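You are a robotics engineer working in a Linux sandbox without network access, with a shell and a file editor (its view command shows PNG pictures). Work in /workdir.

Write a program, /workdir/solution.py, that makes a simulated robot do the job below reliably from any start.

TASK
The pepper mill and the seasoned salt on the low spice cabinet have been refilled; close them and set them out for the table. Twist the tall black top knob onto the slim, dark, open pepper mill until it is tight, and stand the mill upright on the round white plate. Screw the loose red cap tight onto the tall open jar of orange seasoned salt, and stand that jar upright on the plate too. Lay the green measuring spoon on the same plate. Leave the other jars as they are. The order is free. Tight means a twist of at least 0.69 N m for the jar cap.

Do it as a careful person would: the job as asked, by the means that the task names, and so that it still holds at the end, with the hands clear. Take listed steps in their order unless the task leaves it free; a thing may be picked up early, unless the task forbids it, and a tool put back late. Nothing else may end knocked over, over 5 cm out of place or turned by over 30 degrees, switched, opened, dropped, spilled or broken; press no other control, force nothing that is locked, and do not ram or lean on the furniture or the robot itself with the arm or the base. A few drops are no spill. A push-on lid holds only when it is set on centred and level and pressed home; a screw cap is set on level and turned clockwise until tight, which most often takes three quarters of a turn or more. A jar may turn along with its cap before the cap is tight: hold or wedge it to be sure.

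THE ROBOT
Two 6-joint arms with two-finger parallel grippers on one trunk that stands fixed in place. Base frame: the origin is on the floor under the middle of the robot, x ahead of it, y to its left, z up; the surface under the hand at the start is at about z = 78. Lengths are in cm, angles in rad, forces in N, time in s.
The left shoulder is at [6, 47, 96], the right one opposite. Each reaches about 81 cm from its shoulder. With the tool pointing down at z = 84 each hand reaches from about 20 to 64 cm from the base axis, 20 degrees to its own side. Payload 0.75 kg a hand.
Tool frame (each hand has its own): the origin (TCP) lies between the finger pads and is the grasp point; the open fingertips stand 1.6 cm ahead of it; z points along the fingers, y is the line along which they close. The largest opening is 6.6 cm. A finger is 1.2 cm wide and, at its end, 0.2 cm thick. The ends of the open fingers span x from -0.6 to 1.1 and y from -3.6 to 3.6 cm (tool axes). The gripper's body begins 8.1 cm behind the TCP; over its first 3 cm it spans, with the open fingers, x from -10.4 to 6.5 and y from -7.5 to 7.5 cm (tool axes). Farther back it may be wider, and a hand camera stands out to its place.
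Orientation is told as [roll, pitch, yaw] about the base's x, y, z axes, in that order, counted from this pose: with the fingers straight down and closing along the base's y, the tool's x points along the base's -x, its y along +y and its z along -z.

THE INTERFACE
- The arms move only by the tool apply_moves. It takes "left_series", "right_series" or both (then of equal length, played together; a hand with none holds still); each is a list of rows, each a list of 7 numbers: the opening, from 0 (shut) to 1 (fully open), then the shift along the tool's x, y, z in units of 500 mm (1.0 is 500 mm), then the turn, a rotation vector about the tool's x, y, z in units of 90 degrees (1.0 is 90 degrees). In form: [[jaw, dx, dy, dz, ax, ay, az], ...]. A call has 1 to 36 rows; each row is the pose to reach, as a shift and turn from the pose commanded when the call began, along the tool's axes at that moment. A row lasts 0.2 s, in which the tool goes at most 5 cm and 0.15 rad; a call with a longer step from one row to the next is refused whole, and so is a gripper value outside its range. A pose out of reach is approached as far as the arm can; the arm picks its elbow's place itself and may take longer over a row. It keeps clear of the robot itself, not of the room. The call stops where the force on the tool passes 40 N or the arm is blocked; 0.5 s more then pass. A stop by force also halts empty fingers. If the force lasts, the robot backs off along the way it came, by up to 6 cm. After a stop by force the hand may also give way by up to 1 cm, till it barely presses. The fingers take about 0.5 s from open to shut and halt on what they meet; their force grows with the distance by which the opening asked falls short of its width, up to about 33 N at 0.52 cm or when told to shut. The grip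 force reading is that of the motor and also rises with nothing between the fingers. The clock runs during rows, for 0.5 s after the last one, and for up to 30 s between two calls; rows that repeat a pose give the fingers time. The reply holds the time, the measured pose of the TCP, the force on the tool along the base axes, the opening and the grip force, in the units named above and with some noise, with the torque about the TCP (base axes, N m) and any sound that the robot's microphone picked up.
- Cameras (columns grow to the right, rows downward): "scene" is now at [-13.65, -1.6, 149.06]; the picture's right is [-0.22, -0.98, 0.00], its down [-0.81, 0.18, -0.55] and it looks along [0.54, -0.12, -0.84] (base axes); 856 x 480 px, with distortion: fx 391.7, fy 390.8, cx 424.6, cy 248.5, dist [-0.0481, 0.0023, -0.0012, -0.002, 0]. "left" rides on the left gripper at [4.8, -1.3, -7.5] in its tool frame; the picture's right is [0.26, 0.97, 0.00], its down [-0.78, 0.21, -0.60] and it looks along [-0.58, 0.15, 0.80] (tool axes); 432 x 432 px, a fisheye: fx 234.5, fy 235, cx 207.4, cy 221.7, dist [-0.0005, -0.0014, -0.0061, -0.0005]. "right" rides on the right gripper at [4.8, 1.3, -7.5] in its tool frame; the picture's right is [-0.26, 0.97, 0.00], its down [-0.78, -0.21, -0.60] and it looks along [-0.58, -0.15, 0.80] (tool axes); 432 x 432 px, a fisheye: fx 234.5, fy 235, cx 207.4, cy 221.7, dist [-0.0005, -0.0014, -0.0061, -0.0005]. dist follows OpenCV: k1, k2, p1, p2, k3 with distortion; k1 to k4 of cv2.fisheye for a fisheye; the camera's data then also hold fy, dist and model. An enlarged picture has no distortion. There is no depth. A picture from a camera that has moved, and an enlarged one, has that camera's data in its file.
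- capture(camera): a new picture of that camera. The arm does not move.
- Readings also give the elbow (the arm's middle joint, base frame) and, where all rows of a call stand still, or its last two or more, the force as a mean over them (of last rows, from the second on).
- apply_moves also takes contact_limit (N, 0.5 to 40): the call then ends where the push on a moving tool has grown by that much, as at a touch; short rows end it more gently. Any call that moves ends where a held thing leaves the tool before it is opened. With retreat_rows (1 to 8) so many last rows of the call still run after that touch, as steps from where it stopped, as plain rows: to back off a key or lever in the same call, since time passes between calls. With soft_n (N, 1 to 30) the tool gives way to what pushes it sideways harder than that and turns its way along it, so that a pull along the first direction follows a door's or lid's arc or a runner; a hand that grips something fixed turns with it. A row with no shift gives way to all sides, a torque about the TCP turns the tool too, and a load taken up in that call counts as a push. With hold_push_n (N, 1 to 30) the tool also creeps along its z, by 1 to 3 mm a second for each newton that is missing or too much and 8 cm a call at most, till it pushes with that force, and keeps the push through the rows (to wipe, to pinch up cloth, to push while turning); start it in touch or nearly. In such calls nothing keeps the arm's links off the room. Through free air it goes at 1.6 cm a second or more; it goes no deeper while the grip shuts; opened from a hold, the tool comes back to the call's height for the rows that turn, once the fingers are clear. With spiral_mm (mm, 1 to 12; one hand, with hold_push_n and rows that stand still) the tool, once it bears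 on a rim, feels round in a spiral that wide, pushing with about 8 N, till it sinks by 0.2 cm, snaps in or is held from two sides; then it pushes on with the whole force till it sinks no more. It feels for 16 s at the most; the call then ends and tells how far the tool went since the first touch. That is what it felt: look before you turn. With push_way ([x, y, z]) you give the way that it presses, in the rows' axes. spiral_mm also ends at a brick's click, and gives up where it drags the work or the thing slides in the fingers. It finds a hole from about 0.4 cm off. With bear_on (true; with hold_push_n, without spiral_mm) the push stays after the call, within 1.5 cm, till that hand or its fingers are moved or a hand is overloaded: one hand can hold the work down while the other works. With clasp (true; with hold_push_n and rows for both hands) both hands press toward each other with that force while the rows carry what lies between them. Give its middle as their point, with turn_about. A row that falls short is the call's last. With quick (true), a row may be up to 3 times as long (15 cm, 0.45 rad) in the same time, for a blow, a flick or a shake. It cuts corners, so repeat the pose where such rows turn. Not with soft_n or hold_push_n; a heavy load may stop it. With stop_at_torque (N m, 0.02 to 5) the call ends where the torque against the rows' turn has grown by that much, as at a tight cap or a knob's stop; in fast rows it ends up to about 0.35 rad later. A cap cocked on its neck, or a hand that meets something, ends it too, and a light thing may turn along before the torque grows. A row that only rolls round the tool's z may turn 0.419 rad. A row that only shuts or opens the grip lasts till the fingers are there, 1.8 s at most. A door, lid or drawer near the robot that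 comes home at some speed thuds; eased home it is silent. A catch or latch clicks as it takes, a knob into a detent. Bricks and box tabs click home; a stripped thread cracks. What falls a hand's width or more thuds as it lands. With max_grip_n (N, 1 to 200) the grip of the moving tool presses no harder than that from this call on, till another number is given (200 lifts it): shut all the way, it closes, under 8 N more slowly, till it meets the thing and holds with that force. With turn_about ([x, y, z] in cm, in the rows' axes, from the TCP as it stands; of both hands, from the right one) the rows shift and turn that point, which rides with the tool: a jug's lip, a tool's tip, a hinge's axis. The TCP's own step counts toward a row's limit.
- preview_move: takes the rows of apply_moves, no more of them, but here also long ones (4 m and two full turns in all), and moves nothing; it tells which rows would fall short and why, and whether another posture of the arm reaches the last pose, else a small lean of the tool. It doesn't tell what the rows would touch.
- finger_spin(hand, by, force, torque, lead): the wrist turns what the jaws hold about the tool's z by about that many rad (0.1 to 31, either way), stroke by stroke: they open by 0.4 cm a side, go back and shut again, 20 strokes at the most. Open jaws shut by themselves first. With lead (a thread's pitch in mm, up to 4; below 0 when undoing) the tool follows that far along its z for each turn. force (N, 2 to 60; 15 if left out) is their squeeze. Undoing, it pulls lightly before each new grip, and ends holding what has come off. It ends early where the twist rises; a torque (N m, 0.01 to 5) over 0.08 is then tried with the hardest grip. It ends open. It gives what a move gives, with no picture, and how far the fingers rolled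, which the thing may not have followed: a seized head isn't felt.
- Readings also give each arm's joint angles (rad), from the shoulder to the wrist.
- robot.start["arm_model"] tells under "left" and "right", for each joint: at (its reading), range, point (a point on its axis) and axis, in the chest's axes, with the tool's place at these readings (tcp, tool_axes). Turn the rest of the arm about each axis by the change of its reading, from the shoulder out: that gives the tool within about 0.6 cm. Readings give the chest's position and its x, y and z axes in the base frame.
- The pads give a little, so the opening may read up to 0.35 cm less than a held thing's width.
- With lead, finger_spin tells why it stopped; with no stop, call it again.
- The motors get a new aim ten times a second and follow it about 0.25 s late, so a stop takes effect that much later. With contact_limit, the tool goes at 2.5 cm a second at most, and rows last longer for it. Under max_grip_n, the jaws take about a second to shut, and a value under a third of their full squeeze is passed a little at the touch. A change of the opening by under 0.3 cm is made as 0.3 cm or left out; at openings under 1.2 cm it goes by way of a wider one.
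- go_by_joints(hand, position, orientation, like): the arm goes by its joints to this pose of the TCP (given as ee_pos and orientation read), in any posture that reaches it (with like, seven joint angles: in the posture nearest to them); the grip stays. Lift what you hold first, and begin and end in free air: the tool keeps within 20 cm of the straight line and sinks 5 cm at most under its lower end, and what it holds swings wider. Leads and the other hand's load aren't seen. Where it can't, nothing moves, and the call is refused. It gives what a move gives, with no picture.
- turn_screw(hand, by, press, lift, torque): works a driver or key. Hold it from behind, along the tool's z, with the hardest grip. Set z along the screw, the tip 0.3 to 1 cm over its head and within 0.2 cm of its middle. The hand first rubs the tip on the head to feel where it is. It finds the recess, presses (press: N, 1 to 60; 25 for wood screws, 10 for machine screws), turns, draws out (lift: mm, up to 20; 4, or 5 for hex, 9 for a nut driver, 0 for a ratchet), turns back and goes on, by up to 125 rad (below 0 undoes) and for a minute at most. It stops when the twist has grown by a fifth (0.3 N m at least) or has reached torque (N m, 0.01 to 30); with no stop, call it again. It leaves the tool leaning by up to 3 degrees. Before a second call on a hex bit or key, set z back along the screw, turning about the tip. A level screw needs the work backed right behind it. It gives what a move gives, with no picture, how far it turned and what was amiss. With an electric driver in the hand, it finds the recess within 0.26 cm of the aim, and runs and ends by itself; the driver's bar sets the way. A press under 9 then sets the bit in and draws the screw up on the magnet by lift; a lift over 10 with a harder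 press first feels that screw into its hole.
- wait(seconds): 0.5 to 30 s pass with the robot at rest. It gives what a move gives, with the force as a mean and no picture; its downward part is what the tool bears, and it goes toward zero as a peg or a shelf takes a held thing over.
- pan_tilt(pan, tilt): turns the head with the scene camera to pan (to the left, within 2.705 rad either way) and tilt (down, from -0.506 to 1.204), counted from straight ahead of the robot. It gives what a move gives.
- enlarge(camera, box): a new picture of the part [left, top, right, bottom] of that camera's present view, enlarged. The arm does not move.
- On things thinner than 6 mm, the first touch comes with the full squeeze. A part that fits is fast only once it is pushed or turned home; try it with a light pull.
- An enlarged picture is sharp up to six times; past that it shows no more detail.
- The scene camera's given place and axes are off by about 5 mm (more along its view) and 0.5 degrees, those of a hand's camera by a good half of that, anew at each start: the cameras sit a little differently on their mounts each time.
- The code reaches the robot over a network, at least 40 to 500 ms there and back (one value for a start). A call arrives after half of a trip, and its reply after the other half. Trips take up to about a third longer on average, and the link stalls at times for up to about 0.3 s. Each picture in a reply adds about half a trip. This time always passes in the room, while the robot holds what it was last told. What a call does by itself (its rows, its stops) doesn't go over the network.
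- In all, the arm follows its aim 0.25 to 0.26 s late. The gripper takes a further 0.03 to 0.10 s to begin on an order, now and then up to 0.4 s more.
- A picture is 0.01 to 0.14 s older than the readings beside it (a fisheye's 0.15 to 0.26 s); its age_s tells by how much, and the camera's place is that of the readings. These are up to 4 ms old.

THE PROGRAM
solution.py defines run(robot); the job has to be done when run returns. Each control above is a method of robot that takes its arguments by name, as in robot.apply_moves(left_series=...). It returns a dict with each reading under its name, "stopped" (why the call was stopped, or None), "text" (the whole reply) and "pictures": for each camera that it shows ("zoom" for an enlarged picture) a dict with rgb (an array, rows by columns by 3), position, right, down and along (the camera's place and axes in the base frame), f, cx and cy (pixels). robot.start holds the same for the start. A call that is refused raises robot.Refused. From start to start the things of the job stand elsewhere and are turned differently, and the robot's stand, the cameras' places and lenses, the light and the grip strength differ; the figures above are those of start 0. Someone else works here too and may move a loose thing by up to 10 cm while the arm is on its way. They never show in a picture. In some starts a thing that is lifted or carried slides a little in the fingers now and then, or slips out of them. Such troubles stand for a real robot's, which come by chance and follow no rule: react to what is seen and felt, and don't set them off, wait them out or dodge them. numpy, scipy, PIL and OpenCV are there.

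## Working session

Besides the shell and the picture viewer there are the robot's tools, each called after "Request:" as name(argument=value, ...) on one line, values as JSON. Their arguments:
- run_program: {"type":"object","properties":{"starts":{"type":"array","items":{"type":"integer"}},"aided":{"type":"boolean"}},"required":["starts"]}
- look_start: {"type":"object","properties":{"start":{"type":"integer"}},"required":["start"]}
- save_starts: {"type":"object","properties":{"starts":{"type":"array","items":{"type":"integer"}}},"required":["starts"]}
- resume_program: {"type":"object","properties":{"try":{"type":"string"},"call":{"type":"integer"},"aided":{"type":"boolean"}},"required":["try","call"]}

Start 0 reads:
t: 0.0
left_ee_pos: [26.73, 11.26, 108.4]
left_orientation: [0.01, 0.007, -0.002]
left_force: [-0.1, 0.3, -1.0]
left_ft_torque: [-0.04, -0.05, -0.02]
left_opening: 6.6
left_grasp_force: 0.1
left_joint angles: [1.045, 0.202, 0.0, 1.229, 0.002, 1.724, 1.042]
left_elbow: [11.99, 36.71, 124.2]
right_ee_pos: [27.85, -8.15, 105.4]
right_orientation: [-0.01, 0.003, 0.002]
right_force: [0.0, 0.6, 0.2]
right_ft_torque: [0.02, -0.02, 0.04]
right_opening: 6.6
right_grasp_force: 0.0
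right_joint angles: [1.059, 0.314, 0.0, 1.168, -0.002, 1.672, 1.058]
right_elbow: [13.31, -34.0, 122.7]
chest position: [-0.01, -0.0, 96.01]
chest axes: [[1.0, -0.0002, 0.0], [0.0002, 1.0, 0.0], [0.0, 0.0, 1.0]]
head pan, tilt: [-0.223, 0.99]
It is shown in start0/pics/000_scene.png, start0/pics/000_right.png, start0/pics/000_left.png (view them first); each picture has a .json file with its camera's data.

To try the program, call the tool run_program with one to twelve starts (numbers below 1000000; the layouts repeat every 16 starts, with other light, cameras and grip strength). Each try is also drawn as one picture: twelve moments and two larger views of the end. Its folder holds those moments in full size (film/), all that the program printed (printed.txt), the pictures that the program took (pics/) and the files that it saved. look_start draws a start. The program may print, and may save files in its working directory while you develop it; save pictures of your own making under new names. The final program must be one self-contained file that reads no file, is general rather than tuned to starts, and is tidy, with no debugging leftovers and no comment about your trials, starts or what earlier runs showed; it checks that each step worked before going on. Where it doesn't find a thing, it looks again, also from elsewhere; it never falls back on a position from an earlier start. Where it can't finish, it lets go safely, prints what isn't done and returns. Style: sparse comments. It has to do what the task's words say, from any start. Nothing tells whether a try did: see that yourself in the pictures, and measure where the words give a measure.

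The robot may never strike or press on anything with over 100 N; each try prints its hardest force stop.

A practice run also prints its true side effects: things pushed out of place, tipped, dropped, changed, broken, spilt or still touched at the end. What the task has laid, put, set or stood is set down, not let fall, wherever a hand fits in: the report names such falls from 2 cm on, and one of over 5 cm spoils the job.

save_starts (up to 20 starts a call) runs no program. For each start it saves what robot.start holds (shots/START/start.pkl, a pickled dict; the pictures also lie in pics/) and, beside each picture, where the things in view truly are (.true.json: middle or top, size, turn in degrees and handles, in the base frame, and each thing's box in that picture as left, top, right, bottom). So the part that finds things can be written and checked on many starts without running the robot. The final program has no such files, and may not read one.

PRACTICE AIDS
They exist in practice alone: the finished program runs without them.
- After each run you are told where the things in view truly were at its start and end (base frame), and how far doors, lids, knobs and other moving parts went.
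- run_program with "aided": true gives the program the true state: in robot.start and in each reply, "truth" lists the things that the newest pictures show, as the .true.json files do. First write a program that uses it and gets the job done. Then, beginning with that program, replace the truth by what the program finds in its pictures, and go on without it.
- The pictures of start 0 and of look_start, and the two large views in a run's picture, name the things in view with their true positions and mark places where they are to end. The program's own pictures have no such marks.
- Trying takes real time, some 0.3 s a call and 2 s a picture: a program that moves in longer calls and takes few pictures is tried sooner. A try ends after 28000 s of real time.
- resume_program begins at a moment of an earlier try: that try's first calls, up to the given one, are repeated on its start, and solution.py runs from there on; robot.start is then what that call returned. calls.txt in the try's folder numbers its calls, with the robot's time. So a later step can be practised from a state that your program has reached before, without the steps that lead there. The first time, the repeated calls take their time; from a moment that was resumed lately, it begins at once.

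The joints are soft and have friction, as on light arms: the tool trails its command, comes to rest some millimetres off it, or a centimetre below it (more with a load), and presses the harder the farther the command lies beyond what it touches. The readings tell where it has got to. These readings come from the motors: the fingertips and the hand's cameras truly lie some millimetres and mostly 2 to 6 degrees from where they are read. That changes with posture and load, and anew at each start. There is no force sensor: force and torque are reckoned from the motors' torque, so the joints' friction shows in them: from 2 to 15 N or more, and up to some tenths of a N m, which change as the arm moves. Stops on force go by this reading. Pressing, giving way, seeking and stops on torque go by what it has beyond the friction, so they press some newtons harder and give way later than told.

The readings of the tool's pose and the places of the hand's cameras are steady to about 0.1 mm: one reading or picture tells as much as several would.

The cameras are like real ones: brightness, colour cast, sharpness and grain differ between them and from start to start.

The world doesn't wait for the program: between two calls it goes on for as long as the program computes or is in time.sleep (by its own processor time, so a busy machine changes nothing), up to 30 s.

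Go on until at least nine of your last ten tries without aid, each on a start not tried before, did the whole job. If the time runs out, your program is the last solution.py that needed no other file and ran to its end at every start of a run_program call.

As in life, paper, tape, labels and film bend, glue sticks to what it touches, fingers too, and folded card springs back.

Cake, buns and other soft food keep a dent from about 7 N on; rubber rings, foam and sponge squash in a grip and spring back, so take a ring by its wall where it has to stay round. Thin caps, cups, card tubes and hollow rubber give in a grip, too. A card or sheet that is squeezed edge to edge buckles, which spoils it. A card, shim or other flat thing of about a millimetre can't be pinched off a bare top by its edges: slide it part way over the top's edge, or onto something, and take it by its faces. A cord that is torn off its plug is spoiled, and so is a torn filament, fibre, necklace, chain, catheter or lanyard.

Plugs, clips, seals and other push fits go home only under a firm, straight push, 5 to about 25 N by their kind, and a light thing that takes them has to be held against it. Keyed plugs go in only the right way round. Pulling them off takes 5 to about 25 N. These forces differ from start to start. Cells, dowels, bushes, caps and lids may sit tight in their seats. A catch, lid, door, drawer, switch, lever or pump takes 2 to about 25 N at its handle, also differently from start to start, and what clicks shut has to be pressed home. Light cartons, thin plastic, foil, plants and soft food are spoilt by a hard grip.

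```bash
cd /workdir; ls -laR . | head -50; cat start0/pics/*.json; nproc; free -g; python3 -c "import numpy, scipy, cv2, PIL, sys; print(sys.version, numpy.__version__, scipy.__version__, cv2.__version__, PIL.__version__)"
```

```text
.:
total 16
drwxr-xr-x  4 agent agent 4096 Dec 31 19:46 .
drwxr-xr-x 22 root  root  4096 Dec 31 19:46 ..
drwxr-xr-x  2 agent agent 4096 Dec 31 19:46 pics
drwxr-xr-x  3 agent agent 4096 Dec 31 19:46 start0

./pics:
total 8
drwxr-xr-x 2 agent agent 4096 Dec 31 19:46 .
drwxr-xr-x 4 agent agent 4096 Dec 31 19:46 ..

./start0:
total 12
drwxr-xr-x 3 agent agent 4096 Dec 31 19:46 .
drwxr-xr-x 4 agent agent 4096 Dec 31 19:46 ..
drwxr-xr-x 2 agent agent 4096 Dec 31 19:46 pics

./start0/pics:
total 1204
drwxr-xr-x 2 agent agent   4096 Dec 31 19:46 .
drwxr-xr-x 3 agent agent   4096 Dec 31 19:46 ..
-rw-r--r-- 1 agent agent    272 Jan  1  1970 000_left.json
-rw-r--r-- 1 agent agent 290962 Jan  1  1970 000_left.png
-rw-r--r-- 1 agent agent    275 Jan  1  1970 000_right.json
-rw-r--r-- 1 agent agent 287832 Jan  1  1970 000_right.png
-rw-r--r-- 1 agent agent    276 Jan  1  1970 000_scene.json
-rw-r--r-- 1 agent agent 623378 Jan  1  1970 000_scene.png
{"position": [21.9, 9.91, 115.92], "right": [-0.254, 0.9671, 0.0125], "down": [0.7804, 0.1973, 0.5932], "along": [0.5713, 0.1605, -0.8049], "f": 234.5, "cx": 207.4, "cy": 221.7, "fy": 235.0, "dist": [-0.0005, -0.0014, -0.0061, -0.0005], "model": "fisheye", "age_s": 0.243}{"position": [23.03, -6.86, 112.82], "right": [0.255, 0.9668, -0.0116], "down": [0.7788, -0.1983, 0.5952], "along": [0.5731, -0.1609, -0.8035], "f": 234.5, "cx": 207.4, "cy": 221.7, "fy": 235.0, "dist": [-0.0005, -0.0014, -0.0061, -0.0005], "model": "fisheye", "age_s": 0.17}{"position": [-13.65, -1.6, 149.06], "right": [-0.2209, -0.9753, 0.0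], "down": [-0.8147, 0.1845, -0.5497], "along": [0.5361, -0.1214, -0.8353], "f": 391.7, "cx": 424.6, "cy": 248.5, "fy": 390.8, "dist": [-0.0481, 0.0023, -0.0012, -0.002, 0], "model": "radial", "age_s": 0.031}2
               total        used        free      shared  buff/cache   available
Mem:               3           0           3           0           0           3
Swap:              0           0           0
3.13.15 (main, Aug  5 2026, 12:25:43) [GCC 15.3.0] 2.3.5 1.16.1 4.12.0 12.3.0
```

View /workdir/start0/pics/000_scene.png

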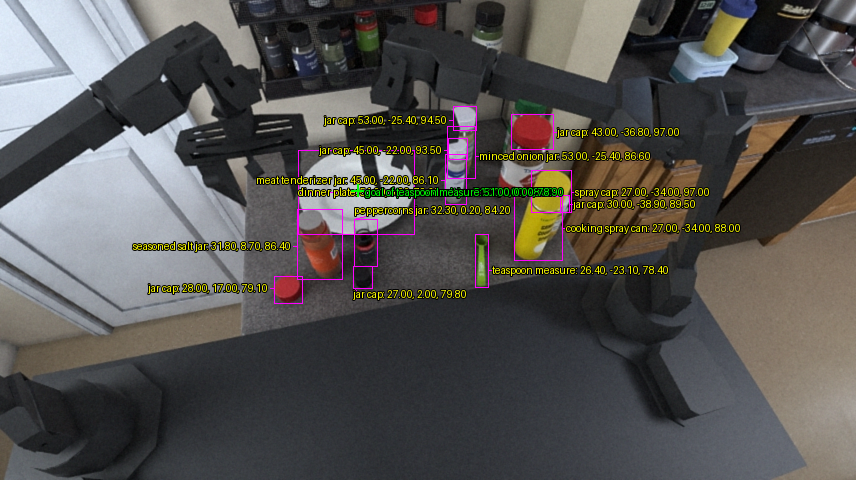

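View /workdir/start0/pics/000_right.png

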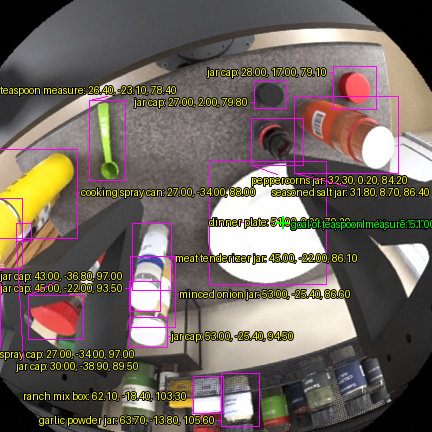

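View /workdir/start0/pics/000_left.png

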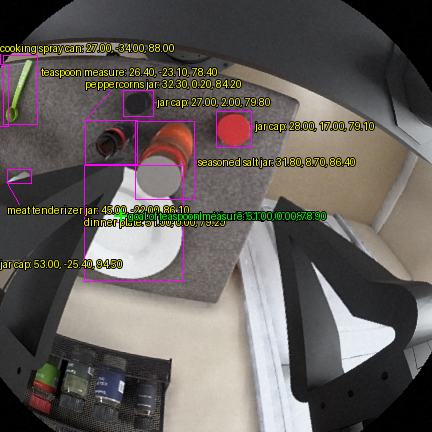

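Request:
save_starts(starts=[0,1,2,3,4,5,6,7,8,9,10,11,12,13,14,15,16,17,18,19])

```text
shots/0: start.pkl, pics/000_scene.true.json, pics/000_right.true.json, pics/000_left.true.json
shots/1: start.pkl, pics/000_scene.true.json, pics/000_right.true.json, pics/000_left.true.json
shots/2: start.pkl, pics/000_scene.true.json, pics/000_right.true.json, pics/000_left.true.json
shots/3: start.pkl, pics/000_scene.true.json, pics/000_right.true.json, pics/000_left.true.json
shots/4: start.pkl, pics/000_scene.true.json, pics/000_right.true.json, pics/000_left.true.json
shots/5: start.pkl, pics/000_scene.true.json, pics/000_right.true.json, pics/000_left.true.json
shots/6: start.pkl, pics/000_scene.true.json, pics/000_right.true.json, pics/000_left.true.json
shots/7: start.pkl, pics/000_scene.true.json, pics/000_right.true.json, pics/000_left.true.json
shots/8: start.pkl, pics/000_scene.true.json, pics/000_right.true.json, pics/000_left.true.json
shots/9: start.pkl, pics/000_scene.true.json, pics/000_right.true.json, pics/000_left.true.json
shots/10: start.pkl, pics/000_scene.true.json, pics/000_right.true.json, pics/000_left.true.json
shots/11: start.pkl, pics/000_scene.true.json, pics/000_right.true.json, pics/000_left.true.json
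shots/12: start.pkl, pics/000_scene.true.json, pics/000_right.true.json, pics/000_left.true.json
shots/13: start.pkl, pics/000_scene.true.json, pics/000_right.true.json, pics/000_left.true.json
shots/14: start.pkl, pics/000_scene.true.json, pics/000_right.true.json, pics/000_left.true.json
shots/15: start.pkl, pics/000_scene.true.json, pics/000_right.true.json, pics/000_left.true.json
shots/16: start.pkl, pics/000_scene.true.json, pics/000_right.true.json, pics/000_left.true.json
shots/17: start.pkl, pics/000_scene.true.json, pics/000_right.true.json, pics/000_left.true.json
shots/18: start.pkl, pics/000_scene.true.json, pics/000_right.true.json, pics/000_left.true.json
shots/19: start.pkl, pics/000_scene.true.json, pics/000_right.true.json, pics/000_left.true.json
```

```bash
cd /workdir; ls shots/0 shots/0/pics; cat shots/0/pics/000_scene.true.json; echo; python3 -c "
import pickle
d=pickle.load(open('shots/0/start.pkl','rb'))
for k,v in d.items():
    if k=='pictures':
        for c,p in v.items():
            print(c,{a:(b if a!='rgb' else b.shape) for a,b in p.items()})
    else: print(k,':',v)
"
```

```text
shots/0:
pics
start.pkl

shots/0/pics:
000_left.json
000_left.png
000_left.true.json
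000_right.json
000_right.png
000_right.true.json
000_scene.json
000_scene.png
000_scene.true.json
{"time_s": 0.0, "things": [{"name": "peppercorns jar", "centre": [32.3, 0.2, 84.2], "size": [3.7, 3.7, 12.4], "yaw": -82.0, "tilt": 0, "foot_top_z": [78.0, 90.4], "box": [354, 219, 377, 266]}, {"name": "dinner plate", "centre": [51.0, 0.0, 79.2], "size": [27.0, 26.6, 2.5], "yaw": -90.0, "tilt": 0, "foot_top_z": [78.0, 80.5], "box": [298, 150, 414, 234]}, {"name": "seasoned salt jar", "centre": [31.8, 8.7, 86.4], "size": [5.6, 5.5, 16.8], "yaw": 114.0, "tilt": 0, "foot_top_z": [78.0, 94.8], "box": [297, 209, 342, 279]}, {"name": "teaspoon measure", "centre": [26.4, -23.1, 78.4], "size": [12.2, 2.8, 1.5], "yaw": -17.0, "tilt": 6, "foot_top_z": [76.9, 79.8], "handles": [[24.1, -22.5, 78.6]], "box": [475, 234, 488, 287]}, {"name": "jar cap", "centre": [45.0, -22.0, 93.5], "size": [3.8, 3.8, 2.3], "yaw": -72.0, "tilt": 0, "foot_top_z": [92.3, 94.6], "box": [448, 138, 467, 159]}, {"name": "jar cap", "centre": [27.0, 2.0, 79.8], "size": [3.3, 3.3, 3.6], "yaw": -90.0, "tilt": 0, "foot_top_z": [78.0, 81.6], "box": [353, 266, 372, 288]}, {"name": "spray cap", "centre": [27.0, -34.0, 97.0], "size": [6.0, 5.9, 4.6], "yaw": -75.0, "tilt": 0, "foot_top_z": [94.7, 99.3], "box": [531, 170, 571, 212]}, {"name": "jar cap", "centre": [28.0, 17.0, 79.1], "size": [5.1, 5.0, 2.3], "yaw": -90.0, "tilt": 0, "foot_top_z": [78.0, 80.3], "box": [274, 276, 302, 303]}, {"name": "meat tenderizer jar", "centre": [45.0, -22.0, 86.1], "size": [4.2, 4.1, 16.3], "yaw": -72.0, "tilt": 0, "foot_top_z": [78.0, 94.3], "box": [445, 154, 466, 204]}, {"name": "cooking spray can", "centre": [27.0, -34.0, 88.0], "size": [5.9, 5.9, 20.1], "yaw": -75.0, "tilt": 0, "foot_top_z": [78.0, 98.1], "box": [514, 196, 562, 260]},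 {"name": "jar cap", "centre": [53.0, -25.4, 94.5], "size": [5.4, 5.4, 2.3], "yaw": -72.0, "tilt": 0, "foot_top_z": [93.3, 95.6], "box": [453, 106, 476, 130]}, {"name": "jar cap", "centre": [43.0, -36.8, 97.0], "size": [7.8, 7.7, 2.3], "yaw": -72.0, "tilt": 0, "foot_top_z": [95.8, 98.1], "box": [511, 114, 553, 149]}, {"name": "jar cap", "centre": [30.0, -38.9, 89.5], "size": [4.1, 4.1, 2.3], "yaw": -72.0, "tilt": 0, "foot_top_z": [88.3, 90.6], "box": [560, 195, 569, 212]}, {"name": "ranch mix box", "centre": [62.1, -18.4, 103.3], "size": [4.3, 1.4, 6.2], "yaw": -90.0, "tilt": 0, "foot_top_z": [100.2, 106.4]}, {"name": "minced onion jar", "centre": [53.0, -25.4, 86.6], "size": [6.0, 5.8, 17.3], "yaw": -72.0, "tilt": 0, "foot_top_z": [78.0, 95.3], "box": [447, 126, 475, 178]}, {"name": "garlic powder jar", "centre": [63.7, -13.8, 105.6], "size": [4.5, 4.4, 10.9], "yaw": -57.0, "tilt": 0, "foot_top_z": [100.2, 111.1]}]}
stopped : None
text : t: 0.0
left_ee_pos: [26.73, 11.26, 108.4]
left_orientation: [0.01, 0.007, -0.002]
left_force: [-0.1, 0.3, -1.0]
left_ft_torque: [-0.04, -0.05, -0.02]
left_opening: 6.6
left_grasp_force: 0.1
left_joint angles: [1.045, 0.202, 0.0, 1.229, 0.002, 1.724, 1.042]
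left_elbow: [11.99, 36.71, 124.2]
right_ee_pos: [27.85, -8.15, 105.4]
right_orientation: [-0.01, 0.003, 0.002]
right_force: [0.0, 0.6, 0.2]
right_ft_torque: [0.02, -0.02, 0.04]
right_opening: 6.6
right_grasp_force: 0.0
right_joint angles: [1.059, 0.314, 0.0, 1.168, -0.002, 1.672, 1.058]
right_elbow: [13.31, -34.0, 122.7]
chest position: [-0.01, -0.0, 96.01]
chest axes: [[1.0, -0.0002, 0.0], [0.0002, 1.0, 0.0], [0.0, 0.0, 1.0]]
head pan, tilt: [-0.223, 0.99]
t : 0.0
left_ee_pos : [26.73, 11.26, 108.4]
left_orientation : [0.01, 0.007, -0.002]
left_force : [-0.1, 0.3, -1.0]
left_ft_torque : [-0.04, -0.05, -0.02]
left_opening : 6.6
left_grasp_force : 0.1
left_joint angles : [1.045, 0.202, 0.0, 1.229, 0.002, 1.724, 1.042]
left_elbow : [11.99, 36.71, 124.2]
right_ee_pos : [27.85, -8.15, 105.4]
right_orientation : [-0.01, 0.003, 0.002]
right_force : [0.0, 0.6, 0.2]
right_ft_torque : [0.02, -0.02, 0.04]
right_opening : 6.6
right_grasp_force : 0.0
right_joint angles : [1.059, 0.314, 0.0, 1.168, -0.002, 1.672, 1.058]
right_elbow : [13.31, -34.0, 122.7]
chest position : [-0.01, -0.0, 96.01]
chest axes : [[1.0, -0.0002, 0.0], [0.0002, 1.0, 0.0], [0.0, 0.0, 1.0]]
head pan, tilt : [-0.223, 0.99]
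scene {'position': array([-13.65,  -1.6 , 149.06]), 'right': array([-0.2209, -0.9753,  0.    ]), 'down': array([-0.8147,  0.1845, -0.5497]), 'along': array([ 0.5361, -0.1214, -0.8353]), 'f': 391.7, 'cx': 424.6, 'cy': 248.5, 'fy': 390.8, 'dist': array([-0.0481,  0.0023, -0.0012, -0.002 ,  0.    ]), 'model': 'radial', 'age_s': 0.031, 'rgb': (480, 856, 3)}
right {'position': array([ 23.03,  -6.86, 112.82]), 'right': array([ 0.255 ,  0.9668, -0.0116]), 'down': array([ 0.7788, -0.1983,  0.5952]), 'along': array([ 0.5731, -0.1609, -0.8035]), 'f': 234.5, 'cx': 207.4, 'cy': 221.7, 'fy': 235.0, 'dist': array([-0.0005, -0.0014, -0.0061, -0.0005]), 'model': 'fisheye', 'age_s': 0.17, 'rgb': (432, 432, 3)}
left {'position': array([ 21.9 ,   9.91, 115.92]), 'right': array([-0.254 ,  0.9671,  0.0125]), 'down': array([0.7804, 0.1973, 0.5932]), 'along': array([ 0.5713,  0.1605, -0.8049]), 'f': 234.5, 'cx': 207.4, 'cy': 221.7, 'fy': 235.0, 'dist': array([-0.0005, -0.0014, -0.0061, -0.0005]), 'model': 'fisheye', 'age_s': 0.243, 'rgb': (432, 432, 3)}
arm_model : {'left': {'at': [1.04493, 0.20193, 0.0, 1.22871, 0.00122, 1.72404, 1.04283], 'range': [[-3.05433, 3.05433], [-1.81514, 1.22173], [0.0, 0.0], [0.03491, 3.10669], [-3.05433, 3.05433], [-1.8326, 2.19911], [-3.05433, 3.05433]], 'point': [[6.0, 47.0, -4.81], [6.0, 47.0, 0.0], [6.0, 47.0, 0.0], [11.95, 36.75, 28.2], [21.89, 19.62, 30.99], [26.86, 11.06, 32.39], [26.78, 11.17, 21.91]], 'axis': [[0.0, 0.0, -1.0], [0.8649, 0.502, 0.0], [0.0, 0.0, 0.0], [0.8649, 0.502, 0.0], [-0.4971, 0.8564, -0.1396], [0.8649, 0.5019, -0.0012], [0.0076, -0.0108, 0.9999]], 'slides': [False, False, False, False, False, False, False], 'tcp': [26.72, 11.27, 12.41], 'tool_axes': [[-1.0, 0.0014, 0.0069], [0.0015, 0.9999, 0.0108], [-0.0068, 0.0108, -0.9999]]}, 'right':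 {'at': [1.05924, 0.31398, 0.0, 1.16763, -0.00105, 1.67203, 1.05697], 'range': [[-3.05433, 3.05433], [-1.81514, 1.22173], [0.0, 0.0], [0.03491, 3.10669], [-3.05433, 3.05433], [-1.8326, 2.19911], [-3.05433, 3.05433]], 'point': [[6.0, -47.0, -4.8], [6.0, -47.0, 0.0], [6.0, -47.0, 0.0], [13.31, -33.98, 26.69], [23.06, -16.61, 28.47], [27.94, -7.93, 29.36], [27.88, -8.04, 18.89]], 'axis': [[0.0, 0.0, 1.0], [-0.872, 0.4895, 0.0], [0.0, 0.0, 0.0], [-0.872, 0.4895, 0.0], [0.4876, 0.8685, 0.089], [-0.8719, 0.4896, -0.001], [-0.0051, -0.0111, -0.9999]], 'slides': [False, False, False, False, False, False, False], 'tcp': [27.84, -8.15, 9.39], 'tool_axes': [[-1.0, -0.0014, 0.0044], [-0.0014, 0.9999, -0.0111], [-0.0043, -0.0111, -0.9999]]}}
```

```bash
cd /workdir; python3 -c "
import json,glob,pickle
for s in range(20):
    th={}
    for c in ('scene','left','right'):
        d=json.load(open(f'shots/{s}/pics/000_{c}.true.json'))
        for t in d['things']:
            th[(t['name'],tuple(t['centre']))]=t
    st=pickle.load(open(f'shots/{s}/start.pkl','rb'))
    print('---',s,st['left_ee_pos'],st['right_ee_pos'],st['head pan, tilt'] if 'head pan, tilt' in st else '', st['pictures']['scene']['position'], st['chest position'])
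    for k in sorted(th):
        t=th[k]
        if t['centre'][2]<100 and (t['name']!='jar cap' or t['centre'][2]<85) and t['name']!='spray cap':
            print('   ',t['name'],t['centre'],t['size'],t['yaw'],t['tilt'],t.get('handles',''))
"
```

```text
--- 0 [26.73, 11.26, 108.4] [27.85, -8.15, 105.4] [-0.223, 0.99] [-13.65  -1.6  149.06] [-0.01, -0.0, 96.01]
    cooking spray can [27.0, -34.0, 88.0] [5.9, 5.9, 20.1] -75.0 0 
    dinner plate [51.0, 0.0, 79.2] [27.0, 26.6, 2.5] -90.0 0 
    jar cap [27.0, 2.0, 79.8] [3.3, 3.3, 3.6] -90.0 0 
    jar cap [28.0, 17.0, 79.1] [5.1, 5.0, 2.3] -90.0 0 
    meat tenderizer jar [45.0, -22.0, 86.1] [4.2, 4.1, 16.3] -72.0 0 
    minced onion jar [53.0, -25.4, 86.6] [6.0, 5.8, 17.3] -72.0 0 
    peppercorns jar [32.3, 0.2, 84.2] [3.7, 3.7, 12.4] -82.0 0 
    seasoned salt jar [31.8, 8.7, 86.4] [5.6, 5.5, 16.8] 114.0 0 
    teaspoon measure [26.4, -23.1, 78.4] [12.2, 2.8, 1.5] -17.0 6 [[24.1, -22.5, 78.6]]
--- 1 [28.36, 5.94, 105.33] [31.1, -17.0, 105.49] [-0.529, 0.834] [-13.64  -4.12 150.21] [-0.0, -0.01, 96.0]
    cooking spray can [27.0, -39.0, 88.0] [5.9, 5.9, 20.1] -75.0 0 
    dinner plate [51.0, -5.0, 79.2] [27.0, 26.6, 2.5] -90.0 0 
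    jar cap [27.0, -3.0, 79.8] [3.3, 3.3, 3.6] -90.0 0 
    jar cap [28.0, 12.0, 79.1] [5.1, 5.0, 2.3] -90.0 0 
    meat tenderizer jar [45.0, -27.0, 86.1] [4.2, 4.1, 16.3] -72.0 0 
    minced onion jar [53.0, -30.4, 86.6] [6.0, 5.8, 17.3] -72.0 0 
    peppercorns jar [32.7, -7.7, 84.2] [3.7, 3.7, 12.4] -25.0 0 
    seasoned salt jar [29.0, 4.6, 86.4] [5.6, 5.5, 16.8] -95.0 0 
    teaspoon measure [26.0, -23.1, 78.4] [12.2, 2.8, 1.5] -66.0 6 [[25.0, -20.9, 78.6]]
--- 2 [33.46, 25.17, 109.31] [28.01, -7.69, 105.39] [0.161, 1.047] [-13.95   1.09 148.64] [0.0, 0.0, 95.99]
    cooking spray can [27.0, -29.0, 88.0] [5.9, 5.9, 20.1] -75.0 0 
    dinner plate [51.0, 5.0, 79.2] [27.0, 26.6, 2.5] -90.0 0 
    jar cap [27.0, 7.0, 79.8] [3.3, 3.3, 3.6] -90.0 0 
    jar cap [28.0, 22.0, 79.1] [5.1, 5.0, 2.3] -90.0 0 
    meat tenderizer jar [45.0, -17.0, 86.1] [4.2, 4.1, 16.3] -72.0 0 
    peppercorns jar [28.2, 1.2, 84.2] [3.7, 3.7, 12.4] 153.0 0 
    seasoned salt jar [29.4, 14.3, 86.4] [5.6, 5.5, 16.8] 171.0 0 
    steak seasoning jar [43.0, -31.8, 87.9] [8.6, 8.4, 19.8] -72.0 0 
    teaspoon measure [34.5, -17.1, 78.4] [12.2, 2.8, 1.5] 166.0 6 [[36.8, -17.7, 78.6]]
--- 3 [33.08, 12.53, 105.3] [26.95, -10.72, 111.01] [-0.284, 0.878] [-13.12  -2.22 149.9 ] [-0.01, 0.01, 96.01]
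    dinner plate [51.0, -5.0, 79.2] [27.0, 26.6, 2.5] -90.0 0 
    jar cap [27.0, -3.0, 79.8] [3.3, 3.3, 3.6] -90.0 0 
    jar cap [28.0, 12.0, 79.1] [5.1, 5.0, 2.3] -90.0 0 
    meat tenderizer jar [45.0, -27.0, 86.1] [4.2, 4.1, 16.3] -72.0 0 
    peppercorns jar [30.9, -11.2, 84.2] [3.7, 3.7, 12.4] 136.0 0 
    seasoned salt jar [39.5, 16.6, 86.4] [5.6, 5.5, 16.8] 4.0 0 
    teaspoon measure [30.2, -29.3, 78.4] [12.2, 2.8, 1.5] 177.0 6 [[32.6, -29.4, 78.6]]
--- 4 [27.83, 8.28, 110.26] [32.67, -13.56, 105.34] [-0.023, 0.972] [-13.37  -0.16 149.18] [-0.01, -0.01, 96.0]
    cooking spray can [27.0, -39.0, 88.0] [5.9, 5.9, 20.1] -75.0 0 
    dinner plate [51.0, -5.0, 79.2] [27.0, 26.6, 2.5] -90.0 0 
    jar cap [27.0, -3.0, 79.8] [3.3, 3.3, 3.6] -90.0 0 
    jar cap [28.0, 12.0, 79.1] [5.1, 5.0, 2.3] -90.0 0 
    meat tenderizer jar [45.0, -27.0, 86.1] [4.2, 4.1, 16.3] -72.0 0 
    peppercorns jar [25.9, -10.2, 84.2] [3.7, 3.7, 12.4] 71.0 0 
    seasoned salt jar [40.2, 13.9, 86.4] [5.6, 5.5, 16.8] 32.0 0 
    teaspoon measure [24.6, -24.9, 78.4] [12.2, 2.8, 1.5] 100.0 6 [[25.0, -27.2, 78.6]]
--- 5 [30.21, 18.6, 113.07] [27.94, -7.53, 105.34] [-0.239, 0.892] [-13.1   -1.85 149.79] [-0.01, 0.0, 96.02]
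    cooking spray can [32.0, -34.0, 88.0] [5.9, 5.9, 20.1] -75.0 0 
    dinner plate [56.0, 0.0, 79.2] [27.0, 26.6, 2.5] -90.0 0 
    jar cap [32.0, 2.0, 79.8] [3.3, 3.3, 3.6] -90.0 0 
    jar cap [33.0, 17.0, 79.1] [5.1, 5.0, 2.3] -90.0 0 
    meat tenderizer jar [50.0, -22.0, 86.1] [4.2, 4.1, 16.3] -72.0 0 
    minced onion jar [58.0, -25.4, 86.6] [6.0, 5.8, 17.3] -72.0 0 
    peppercorns jar [33.5, -7.6, 84.2] [3.7, 3.7, 12.4] 78.0 0 
    popcorn salt jar [35.0, -38.9, 84.1] [4.6, 4.5, 12.3] -72.0 0 
    seasoned salt jar [43.9, 20.8, 86.4] [5.6, 5.5, 16.8] 95.0 0 
    steak seasoning jar [48.0, -36.8, 87.9] [8.6, 8.4, 19.8] -72.0 0 
    teaspoon measure [40.0, -21.8, 78.4] [12.2, 2.8, 1.5] -71.0 6 [[39.2, -19.6, 78.6]]
--- 6 [32.37, 14.44, 105.38] [28.18, -7.09, 109.89] [-0.326, 0.822] [-12.93  -2.62 150.34] [0.0, -0.01, 95.99]
    dinner plate [50.9, 11.8, 79.2] [27.0, 26.6, 2.5] 5.0 0 
    jar cap [27.0, 2.0, 79.8] [3.3, 3.3, 3.6] -90.0 0 
    jar cap [28.0, 17.0, 79.1] [5.1, 5.0, 2.3] -90.0 0 
    meat tenderizer jar [45.0, -22.0, 86.1] [4.2, 4.1, 16.3] -72.0 0 
    peppercorns jar [28.8, -7.5, 84.2] [3.7, 3.7, 12.4] 154.0 0 
    seasoned salt jar [28.3, 8.9, 86.4] [5.6, 5.5, 16.8] 127.0 0 
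    teaspoon measure [38.1, -19.4, 78.4] [12.2, 2.8, 1.5] -99.0 6 [[38.5, -17.1, 78.6]]
--- 7 [27.69, 8.78, 105.3] [31.96, -15.34, 105.41] [0.25, 0.967] [-13.56   1.81 149.21] [-0.02, 0.0, 96.02]
    cooking spray can [27.0, -39.0, 88.0] [5.9, 5.9, 20.1] -75.0 0 
    dinner plate [52.7, 2.6, 79.2] [27.0, 26.6, 2.5] 87.0 0 
    jar cap [27.0, -3.0, 79.8] [3.3, 3.3, 3.6] -90.0 0 
    jar cap [28.0, 12.0, 79.1] [5.1, 5.0, 2.3] -90.0 0 
    meat tenderizer jar [45.0, -27.0, 86.1] [4.2, 4.1, 16.3] -72.0 0 
    minced onion jar [53.0, -30.4, 86.6] [6.0, 5.8, 17.3] -72.0 0 
    peppercorns jar [32.8, -12.0, 84.2] [3.7, 3.7, 12.4] 169.0 0 
    seasoned salt jar [32.2, 3.6, 86.4] [5.6, 5.5, 16.8] 72.0 0 
    teaspoon measure [28.5, -28.2, 78.4] [12.2, 2.8, 1.5] -151.0 6 [[30.6, -27.0, 78.6]]
--- 8 [31.12, 16.95, 105.47] [32.3, -14.63, 105.36] [0.033, 0.813] [-12.46   0.27 150.42] [-0.0, -0.0, 96.01]
    cooking spray can [27.0, -34.0, 88.0] [5.9, 5.9, 20.1] -75.0 0 
    dinner plate [51.0, 0.0, 79.2] [27.0, 26.6, 2.5] -90.0 0 
    jar cap [27.0, 2.0, 79.8] [3.3, 3.3, 3.6] -90.0 0 
    jar cap [28.0, 17.0, 79.1] [5.1, 5.0, 2.3] -90.0 0 
    meat tenderizer jar [45.0, -22.0, 86.1] [4.2, 4.1, 16.3] -72.0 0 
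    minced onion jar [53.0, -25.4, 86.6] [6.0, 5.8, 17.3] -72.0 0 
    peppercorns jar [33.6, -8.6, 84.2] [3.7, 3.7, 12.4] -87.0 0 
    seasoned salt jar [34.0, 10.0, 86.4] [5.6, 5.5, 16.8] -90.0 0 
    steak seasoning jar [43.0, -36.8, 87.9] [8.6, 8.4, 19.8] -72.0 0 
    teaspoon measure [27.8, -22.8, 78.4] [12.2, 2.8, 1.5] 15.0 6 [[25.5, -23.4, 78.6]]
--- 9 [28.25, 6.47, 105.3] [30.89, -17.37, 107.66] [-0.26, 0.913] [-13.26  -1.98 149.62] [0.01, -0.01, 95.99]
    cooking spray can [27.0, -39.0, 88.0] [5.9, 5.9, 20.1] -75.0 0 
    dinner plate [51.0, -5.0, 79.2] [27.0, 26.6, 2.5] -90.0 0 
    jar cap [27.0, -3.0, 79.8] [3.3, 3.3, 3.6] -90.0 0 
    jar cap [28.0, 12.0, 79.1] [5.1, 5.0, 2.3] -90.0 0 
    meat tenderizer jar [45.0, -27.0, 86.1] [4.2, 4.1, 16.3] -72.0 0 
    peppercorns jar [33.6, -12.0, 84.2] [3.7, 3.7, 12.4] 63.0 0 
    seasoned salt jar [29.2, 4.3, 86.4] [5.6, 5.5, 16.8] -29.0 0 
    teaspoon measure [25.8, -12.7, 78.4] [12.2, 2.8, 1.5] -70.0 6 [[25.0, -10.4, 78.6]]
--- 10 [31.86, 15.69, 105.41] [27.59, -9.03, 105.39] [-0.106, 0.787] [-12.37  -0.9  150.64] [-0.02, 0.01, 95.99]
    cooking spray can [27.0, -34.0, 88.0] [5.9, 5.9, 20.1] -75.0 0 
    dinner plate [51.0, 0.0, 79.2] [27.0, 26.6, 2.5] -90.0 0 
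    jar cap [27.0, 2.0, 79.8] [3.3, 3.3, 3.6] -90.0 0 
    jar cap [28.0, 17.0, 79.1] [5.1, 5.0, 2.3] -90.0 0 
    meat tenderizer jar [45.0, -22.0, 86.1] [4.2, 4.1, 16.3] -72.0 0 
    peppercorns jar [27.2, -6.5, 84.2] [3.7, 3.7, 12.4] -29.0 0 
    seasoned salt jar [38.9, 18.1, 86.4] [5.6, 5.5, 16.8] -93.0 0 
    teaspoon measure [32.5, -18.7, 78.4] [12.2, 2.8, 1.5] -102.0 6 [[33.0, -16.4, 78.6]]
--- 11 [31.91, 15.45, 105.43] [27.02, -10.58, 110.53] [-0.452, 0.834] [-13.38  -3.55 150.25] [-0.01, -0.01, 96.02]
    cooking spray can [27.0, -34.0, 88.0] [5.9, 5.9, 20.1] -75.0 0 
    dinner plate [51.0, 0.0, 79.2] [27.0, 26.6, 2.5] -90.0 0 
    jar cap [27.0, 2.0, 79.8] [3.3, 3.3, 3.6] -90.0 0 
    jar cap [28.0, 17.0, 79.1] [5.1, 5.0, 2.3] -90.0 0 
    meat tenderizer jar [45.0, -22.0, 86.1] [4.2, 4.1, 16.3] -72.0 0 
    peppercorns jar [23.5, -3.7, 84.2] [3.7, 3.7, 12.4] 98.0 0 
    seasoned salt jar [34.0, 10.0, 86.4] [5.6, 5.5, 16.8] -90.0 0 
    teaspoon measure [24.9, -15.0, 78.3] [12.2, 2.8, 1.5] -10.0 7 [[22.5, -14.6, 78.5]]
--- 12 [32.19, 14.91, 105.4] [30.75, -17.57, 111.94] [0.051, 1.0] [-13.54   0.37 148.99] [0.01, 0.01, 96.01]
    cooking spray can [27.0, -39.0, 88.0] [5.9, 5.9, 20.1] -75.0 0 
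    dinner plate [51.0, -5.0, 79.2] [27.0, 26.6, 2.5] -90.0 0 
    jar cap [27.0, -3.0, 79.8] [3.3, 3.3, 3.6] -90.0 0 
    jar cap [28.0, 12.0, 79.1] [5.1, 5.0, 2.3] -90.0 0 
    meat tenderizer jar [45.0, -27.0, 86.1] [4.2, 4.1, 16.3] -72.0 0 
    peppercorns jar [28.7, -10.8, 84.2] [3.7, 3.7, 12.4] 31.0 0 
    seasoned salt jar [36.1, 14.1, 86.4] [5.6, 5.5, 16.8] -64.0 0 
    teaspoon measure [25.2, -21.9, 78.3] [12.2, 2.8, 1.5] 22.0 7 [[23.0, -22.7, 78.6]]
--- 13 [29.33, 19.95, 111.89] [27.89, -7.95, 107.52] [-0.094, 0.979] [-13.43  -0.69 149.14] [-0.0, 0.0, 96.0]
    cooking spray can [27.0, -34.0, 88.0] [5.9, 5.9, 20.1] -75.0 0 
    dinner plate [51.0, 0.0, 79.2] [27.0, 26.6, 2.5] -90.0 0 
    jar cap [27.0, 2.0, 79.8] [3.3, 3.3, 3.6] -90.0 0 
    jar cap [28.0, 17.0, 79.1] [5.1, 5.0, 2.3] -90.0 0 
    meat tenderizer jar [45.0, -22.0, 86.1] [4.2, 4.1, 16.3] -72.0 0 
    peppercorns jar [34.1, -1.2, 84.2] [3.7, 3.7, 12.4] 102.0 0 
    seasoned salt jar [37.9, 20.1, 86.4] [5.6, 5.5, 16.8] 167.0 0 
    teaspoon measure [34.6, -21.9, 78.4] [12.2, 2.8, 1.5] 17.0 6 [[32.3, -22.6, 78.6]]
--- 14 [29.95, 18.95, 108.44] [33.52, -11.48, 105.35] [-0.03, 0.827] [-12.54  -0.25 150.31] [-0.02, 0.0, 96.01]
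    cooking spray can [27.0, -34.0, 88.0] [5.9, 5.9, 20.1] -75.0 0 
    dinner plate [51.0, 0.0, 79.2] [27.0, 26.6, 2.5] -90.0 0 
    jar cap [27.0, 2.0, 79.8] [3.3, 3.3, 3.6] -90.0 0 
    jar cap [28.0, 17.0, 79.1] [5.1, 5.0, 2.3] -90.0 0 
    meat tenderizer jar [45.0, -22.0, 86.1] [4.2, 4.1, 16.3] -72.0 0 
    minced onion jar [53.0, -25.4, 86.6] [6.0, 5.8, 17.3] -72.0 0 
    peppercorns jar [29.8, -4.1, 84.2] [3.7, 3.7, 12.4] 58.0 0 
    seasoned salt jar [36.0, 18.3, 86.4] [5.6, 5.5, 16.8] -160.0 0 
    teaspoon measure [27.0, -18.5, 78.4] [12.2, 2.8, 1.5] -36.0 6 [[25.0, -17.2, 78.6]]
--- 15 [31.95, 15.31, 105.49] [33.44, -11.71, 105.33] [0.157, 0.831] [-12.64   1.28 150.28] [0.01, 0.0, 96.0]
    cooking spray can [32.0, -34.0, 88.0] [5.9, 5.9, 20.1] -75.0 0 
    dinner plate [56.0, 0.0, 79.2] [27.0, 26.6, 2.5] -90.0 0 
    jar cap [32.0, 2.0, 79.8] [3.3, 3.3, 3.6] -90.0 0 
    jar cap [33.0, 17.0, 79.1] [5.1, 5.0, 2.3] -90.0 0 
    meat tenderizer jar [50.0, -22.0, 86.1] [4.2, 4.1, 16.3] -72.0 0 
    minced onion jar [58.0, -25.4, 86.6] [6.0, 5.8, 17.3] -72.0 0 
    peppercorns jar [38.6, 7.6, 84.2] [3.7, 3.7, 12.4] -20.0 0 
    seasoned salt jar [31.8, 8.2, 86.4] [5.6, 5.5, 16.8] 98.0 0 
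    steak seasoning jar [48.0, -36.8, 87.9] [8.6, 8.4, 19.8] -72.0 0 
    teaspoon measure [31.7, -20.8, 78.4] [12.2, 2.8, 1.5] -99.0 6 [[32.1, -18.5, 78.6]]
--- 16 [31.01, 17.07, 105.4] [27.67, -8.75, 105.4] [-0.002, 0.815] [-1.2470e+01 -1.0000e-02  1.5041e+02] [-0.01, 0.01, 96.0]
    cooking spray can [27.0, -34.0, 88.0] [5.9, 5.9, 20.1] -75.0 0 
    dinner plate [51.0, 0.0, 79.2] [27.0, 26.6, 2.5] -90.0 0 
    jar cap [27.0, 2.0, 79.8] [3.3, 3.3, 3.6] -90.0 0 
    jar cap [28.0, 17.0, 79.1] [5.1, 5.0, 2.3] -90.0 0 
    meat tenderizer jar [45.0, -22.0, 86.1] [4.2, 4.1, 16.3] -72.0 0 
    peppercorns jar [32.3, 0.2, 84.2] [3.7, 3.7, 12.4] -82.0 0 
    seasoned salt jar [31.8, 8.7, 86.4] [5.6, 5.5, 16.8] 114.0 0 
    teaspoon measure [26.4, -23.1, 78.4] [12.2, 2.8, 1.5] -17.0 6 [[24.1, -22.5, 78.6]]
--- 17 [32.87, 13.08, 105.35] [30.68, -17.63, 109.81] [0.138, 0.761] [-12.28   1.17 150.85] [-0.01, 0.01, 96.02]
    cooking spray can [27.0, -39.0, 88.0] [5.9, 5.9, 20.1] -75.0 0 
    dinner plate [51.0, -5.0, 79.2] [27.0, 26.6, 2.5] -90.0 0 
    jar cap [27.0, -3.0, 79.8] [3.3, 3.3, 3.6] -90.0 0 
    jar cap [28.0, 12.0, 79.1] [5.1, 5.0, 2.3] -90.0 0 
    meat tenderizer jar [45.0, -27.0, 86.1] [4.2, 4.1, 16.3] -72.0 0 
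    peppercorns jar [32.7, -7.7, 84.2] [3.7, 3.7, 12.4] -25.0 0 
    seasoned salt jar [29.0, 4.6, 86.4] [5.6, 5.5, 16.8] -95.0 0 
    teaspoon measure [26.0, -23.1, 78.4] [12.2, 2.8, 1.5] -66.0 6 [[25.0, -20.9, 78.6]]
--- 18 [35.01, 22.93, 105.49] [28.51, -5.25, 105.33] [0.225, 0.714] [-12.22   1.95 151.26] [-0.01, -0.0, 95.99]
    cooking spray can [27.0, -29.0, 88.0] [5.9, 5.9, 20.1] -75.0 0 
    dinner plate [51.0, 5.0, 79.2] [27.0, 26.6, 2.5] -90.0 0 
    jar cap [27.0, 7.0, 79.8] [3.3, 3.3, 3.6] -90.0 0 
    jar cap [28.0, 22.0, 79.1] [5.1, 5.0, 2.3] -90.0 0 
    meat tenderizer jar [45.0, -17.0, 86.1] [4.2, 4.1, 16.3] -72.0 0 
    peppercorns jar [28.2, 1.2, 84.2] [3.7, 3.7, 12.4] 153.0 0 
    seasoned salt jar [29.4, 14.3, 86.4] [5.6, 5.5, 16.8] 171.0 0 
    teaspoon measure [34.5, -17.1, 78.4] [12.2, 2.8, 1.5] 166.0 6 [[36.8, -17.7, 78.6]]
--- 19 [28.12, 7.04, 105.28] [30.48, -17.94, 108.27] [0.206, 0.972] [-13.52   1.5  149.17] [-0.01, -0.01, 95.99]
    cooking spray can [27.0, -39.0, 88.0] [5.9, 5.9, 20.1] -75.0 0 
    dinner plate [51.0, -5.0, 79.2] [27.0, 26.6, 2.5] -90.0 0 
    jar cap [27.0, -3.0, 79.8] [3.3, 3.3, 3.6] -90.0 0 
    jar cap [28.0, 12.0, 79.1] [5.1, 5.0, 2.3] -90.0 0 
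    meat tenderizer jar [45.0, -27.0, 86.1] [4.2, 4.1, 16.3] -72.0 0 
    peppercorns jar [30.9, -11.2, 84.2] [3.7, 3.7, 12.4] 136.0 0 
    seasoned salt jar [39.5, 16.6, 86.4] [5.6, 5.5, 16.8] 4.0 0 
    teaspoon measure [30.2, -29.3, 78.4] [12.2, 2.8, 1.5] 177.0 6 [[32.6, -29.4, 78.6]]
```

View /workdir/shots/0/pics/000_scene.png

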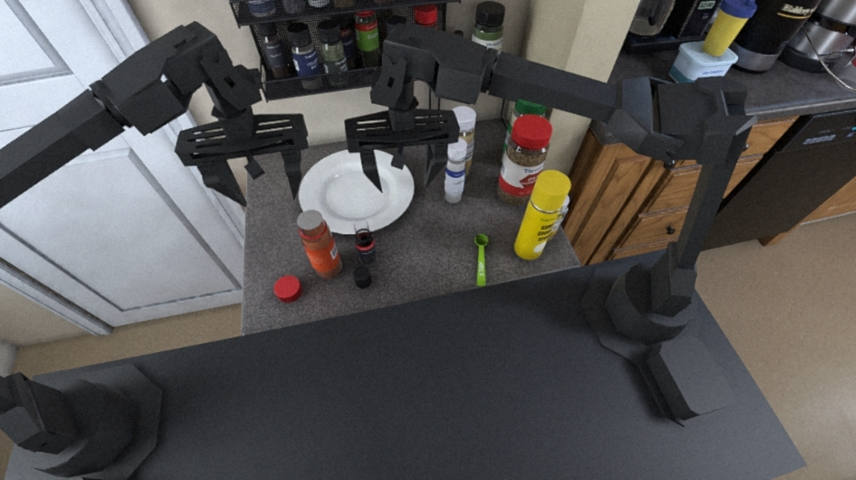

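```bash
cd /workdir; mkdir -p dev; python3 -c "
from PIL import Image
for k in range(2):
    W=Image.new('RGB',(856*2,480*4))
    for i in range(8):
        W.paste(Image.open(f'shots/{k*8+i}/pics/000_scene.png'),((i%2)*856,(i//2)*480))
    W.save(f'dev/m{k}.png')
Image.open('shots/0/pics/000_scene.png').crop((230,90,600,340)).resize((1480,1000),Image.LANCZOS).save('dev/z.png')
"
```

```text
(no output)
```

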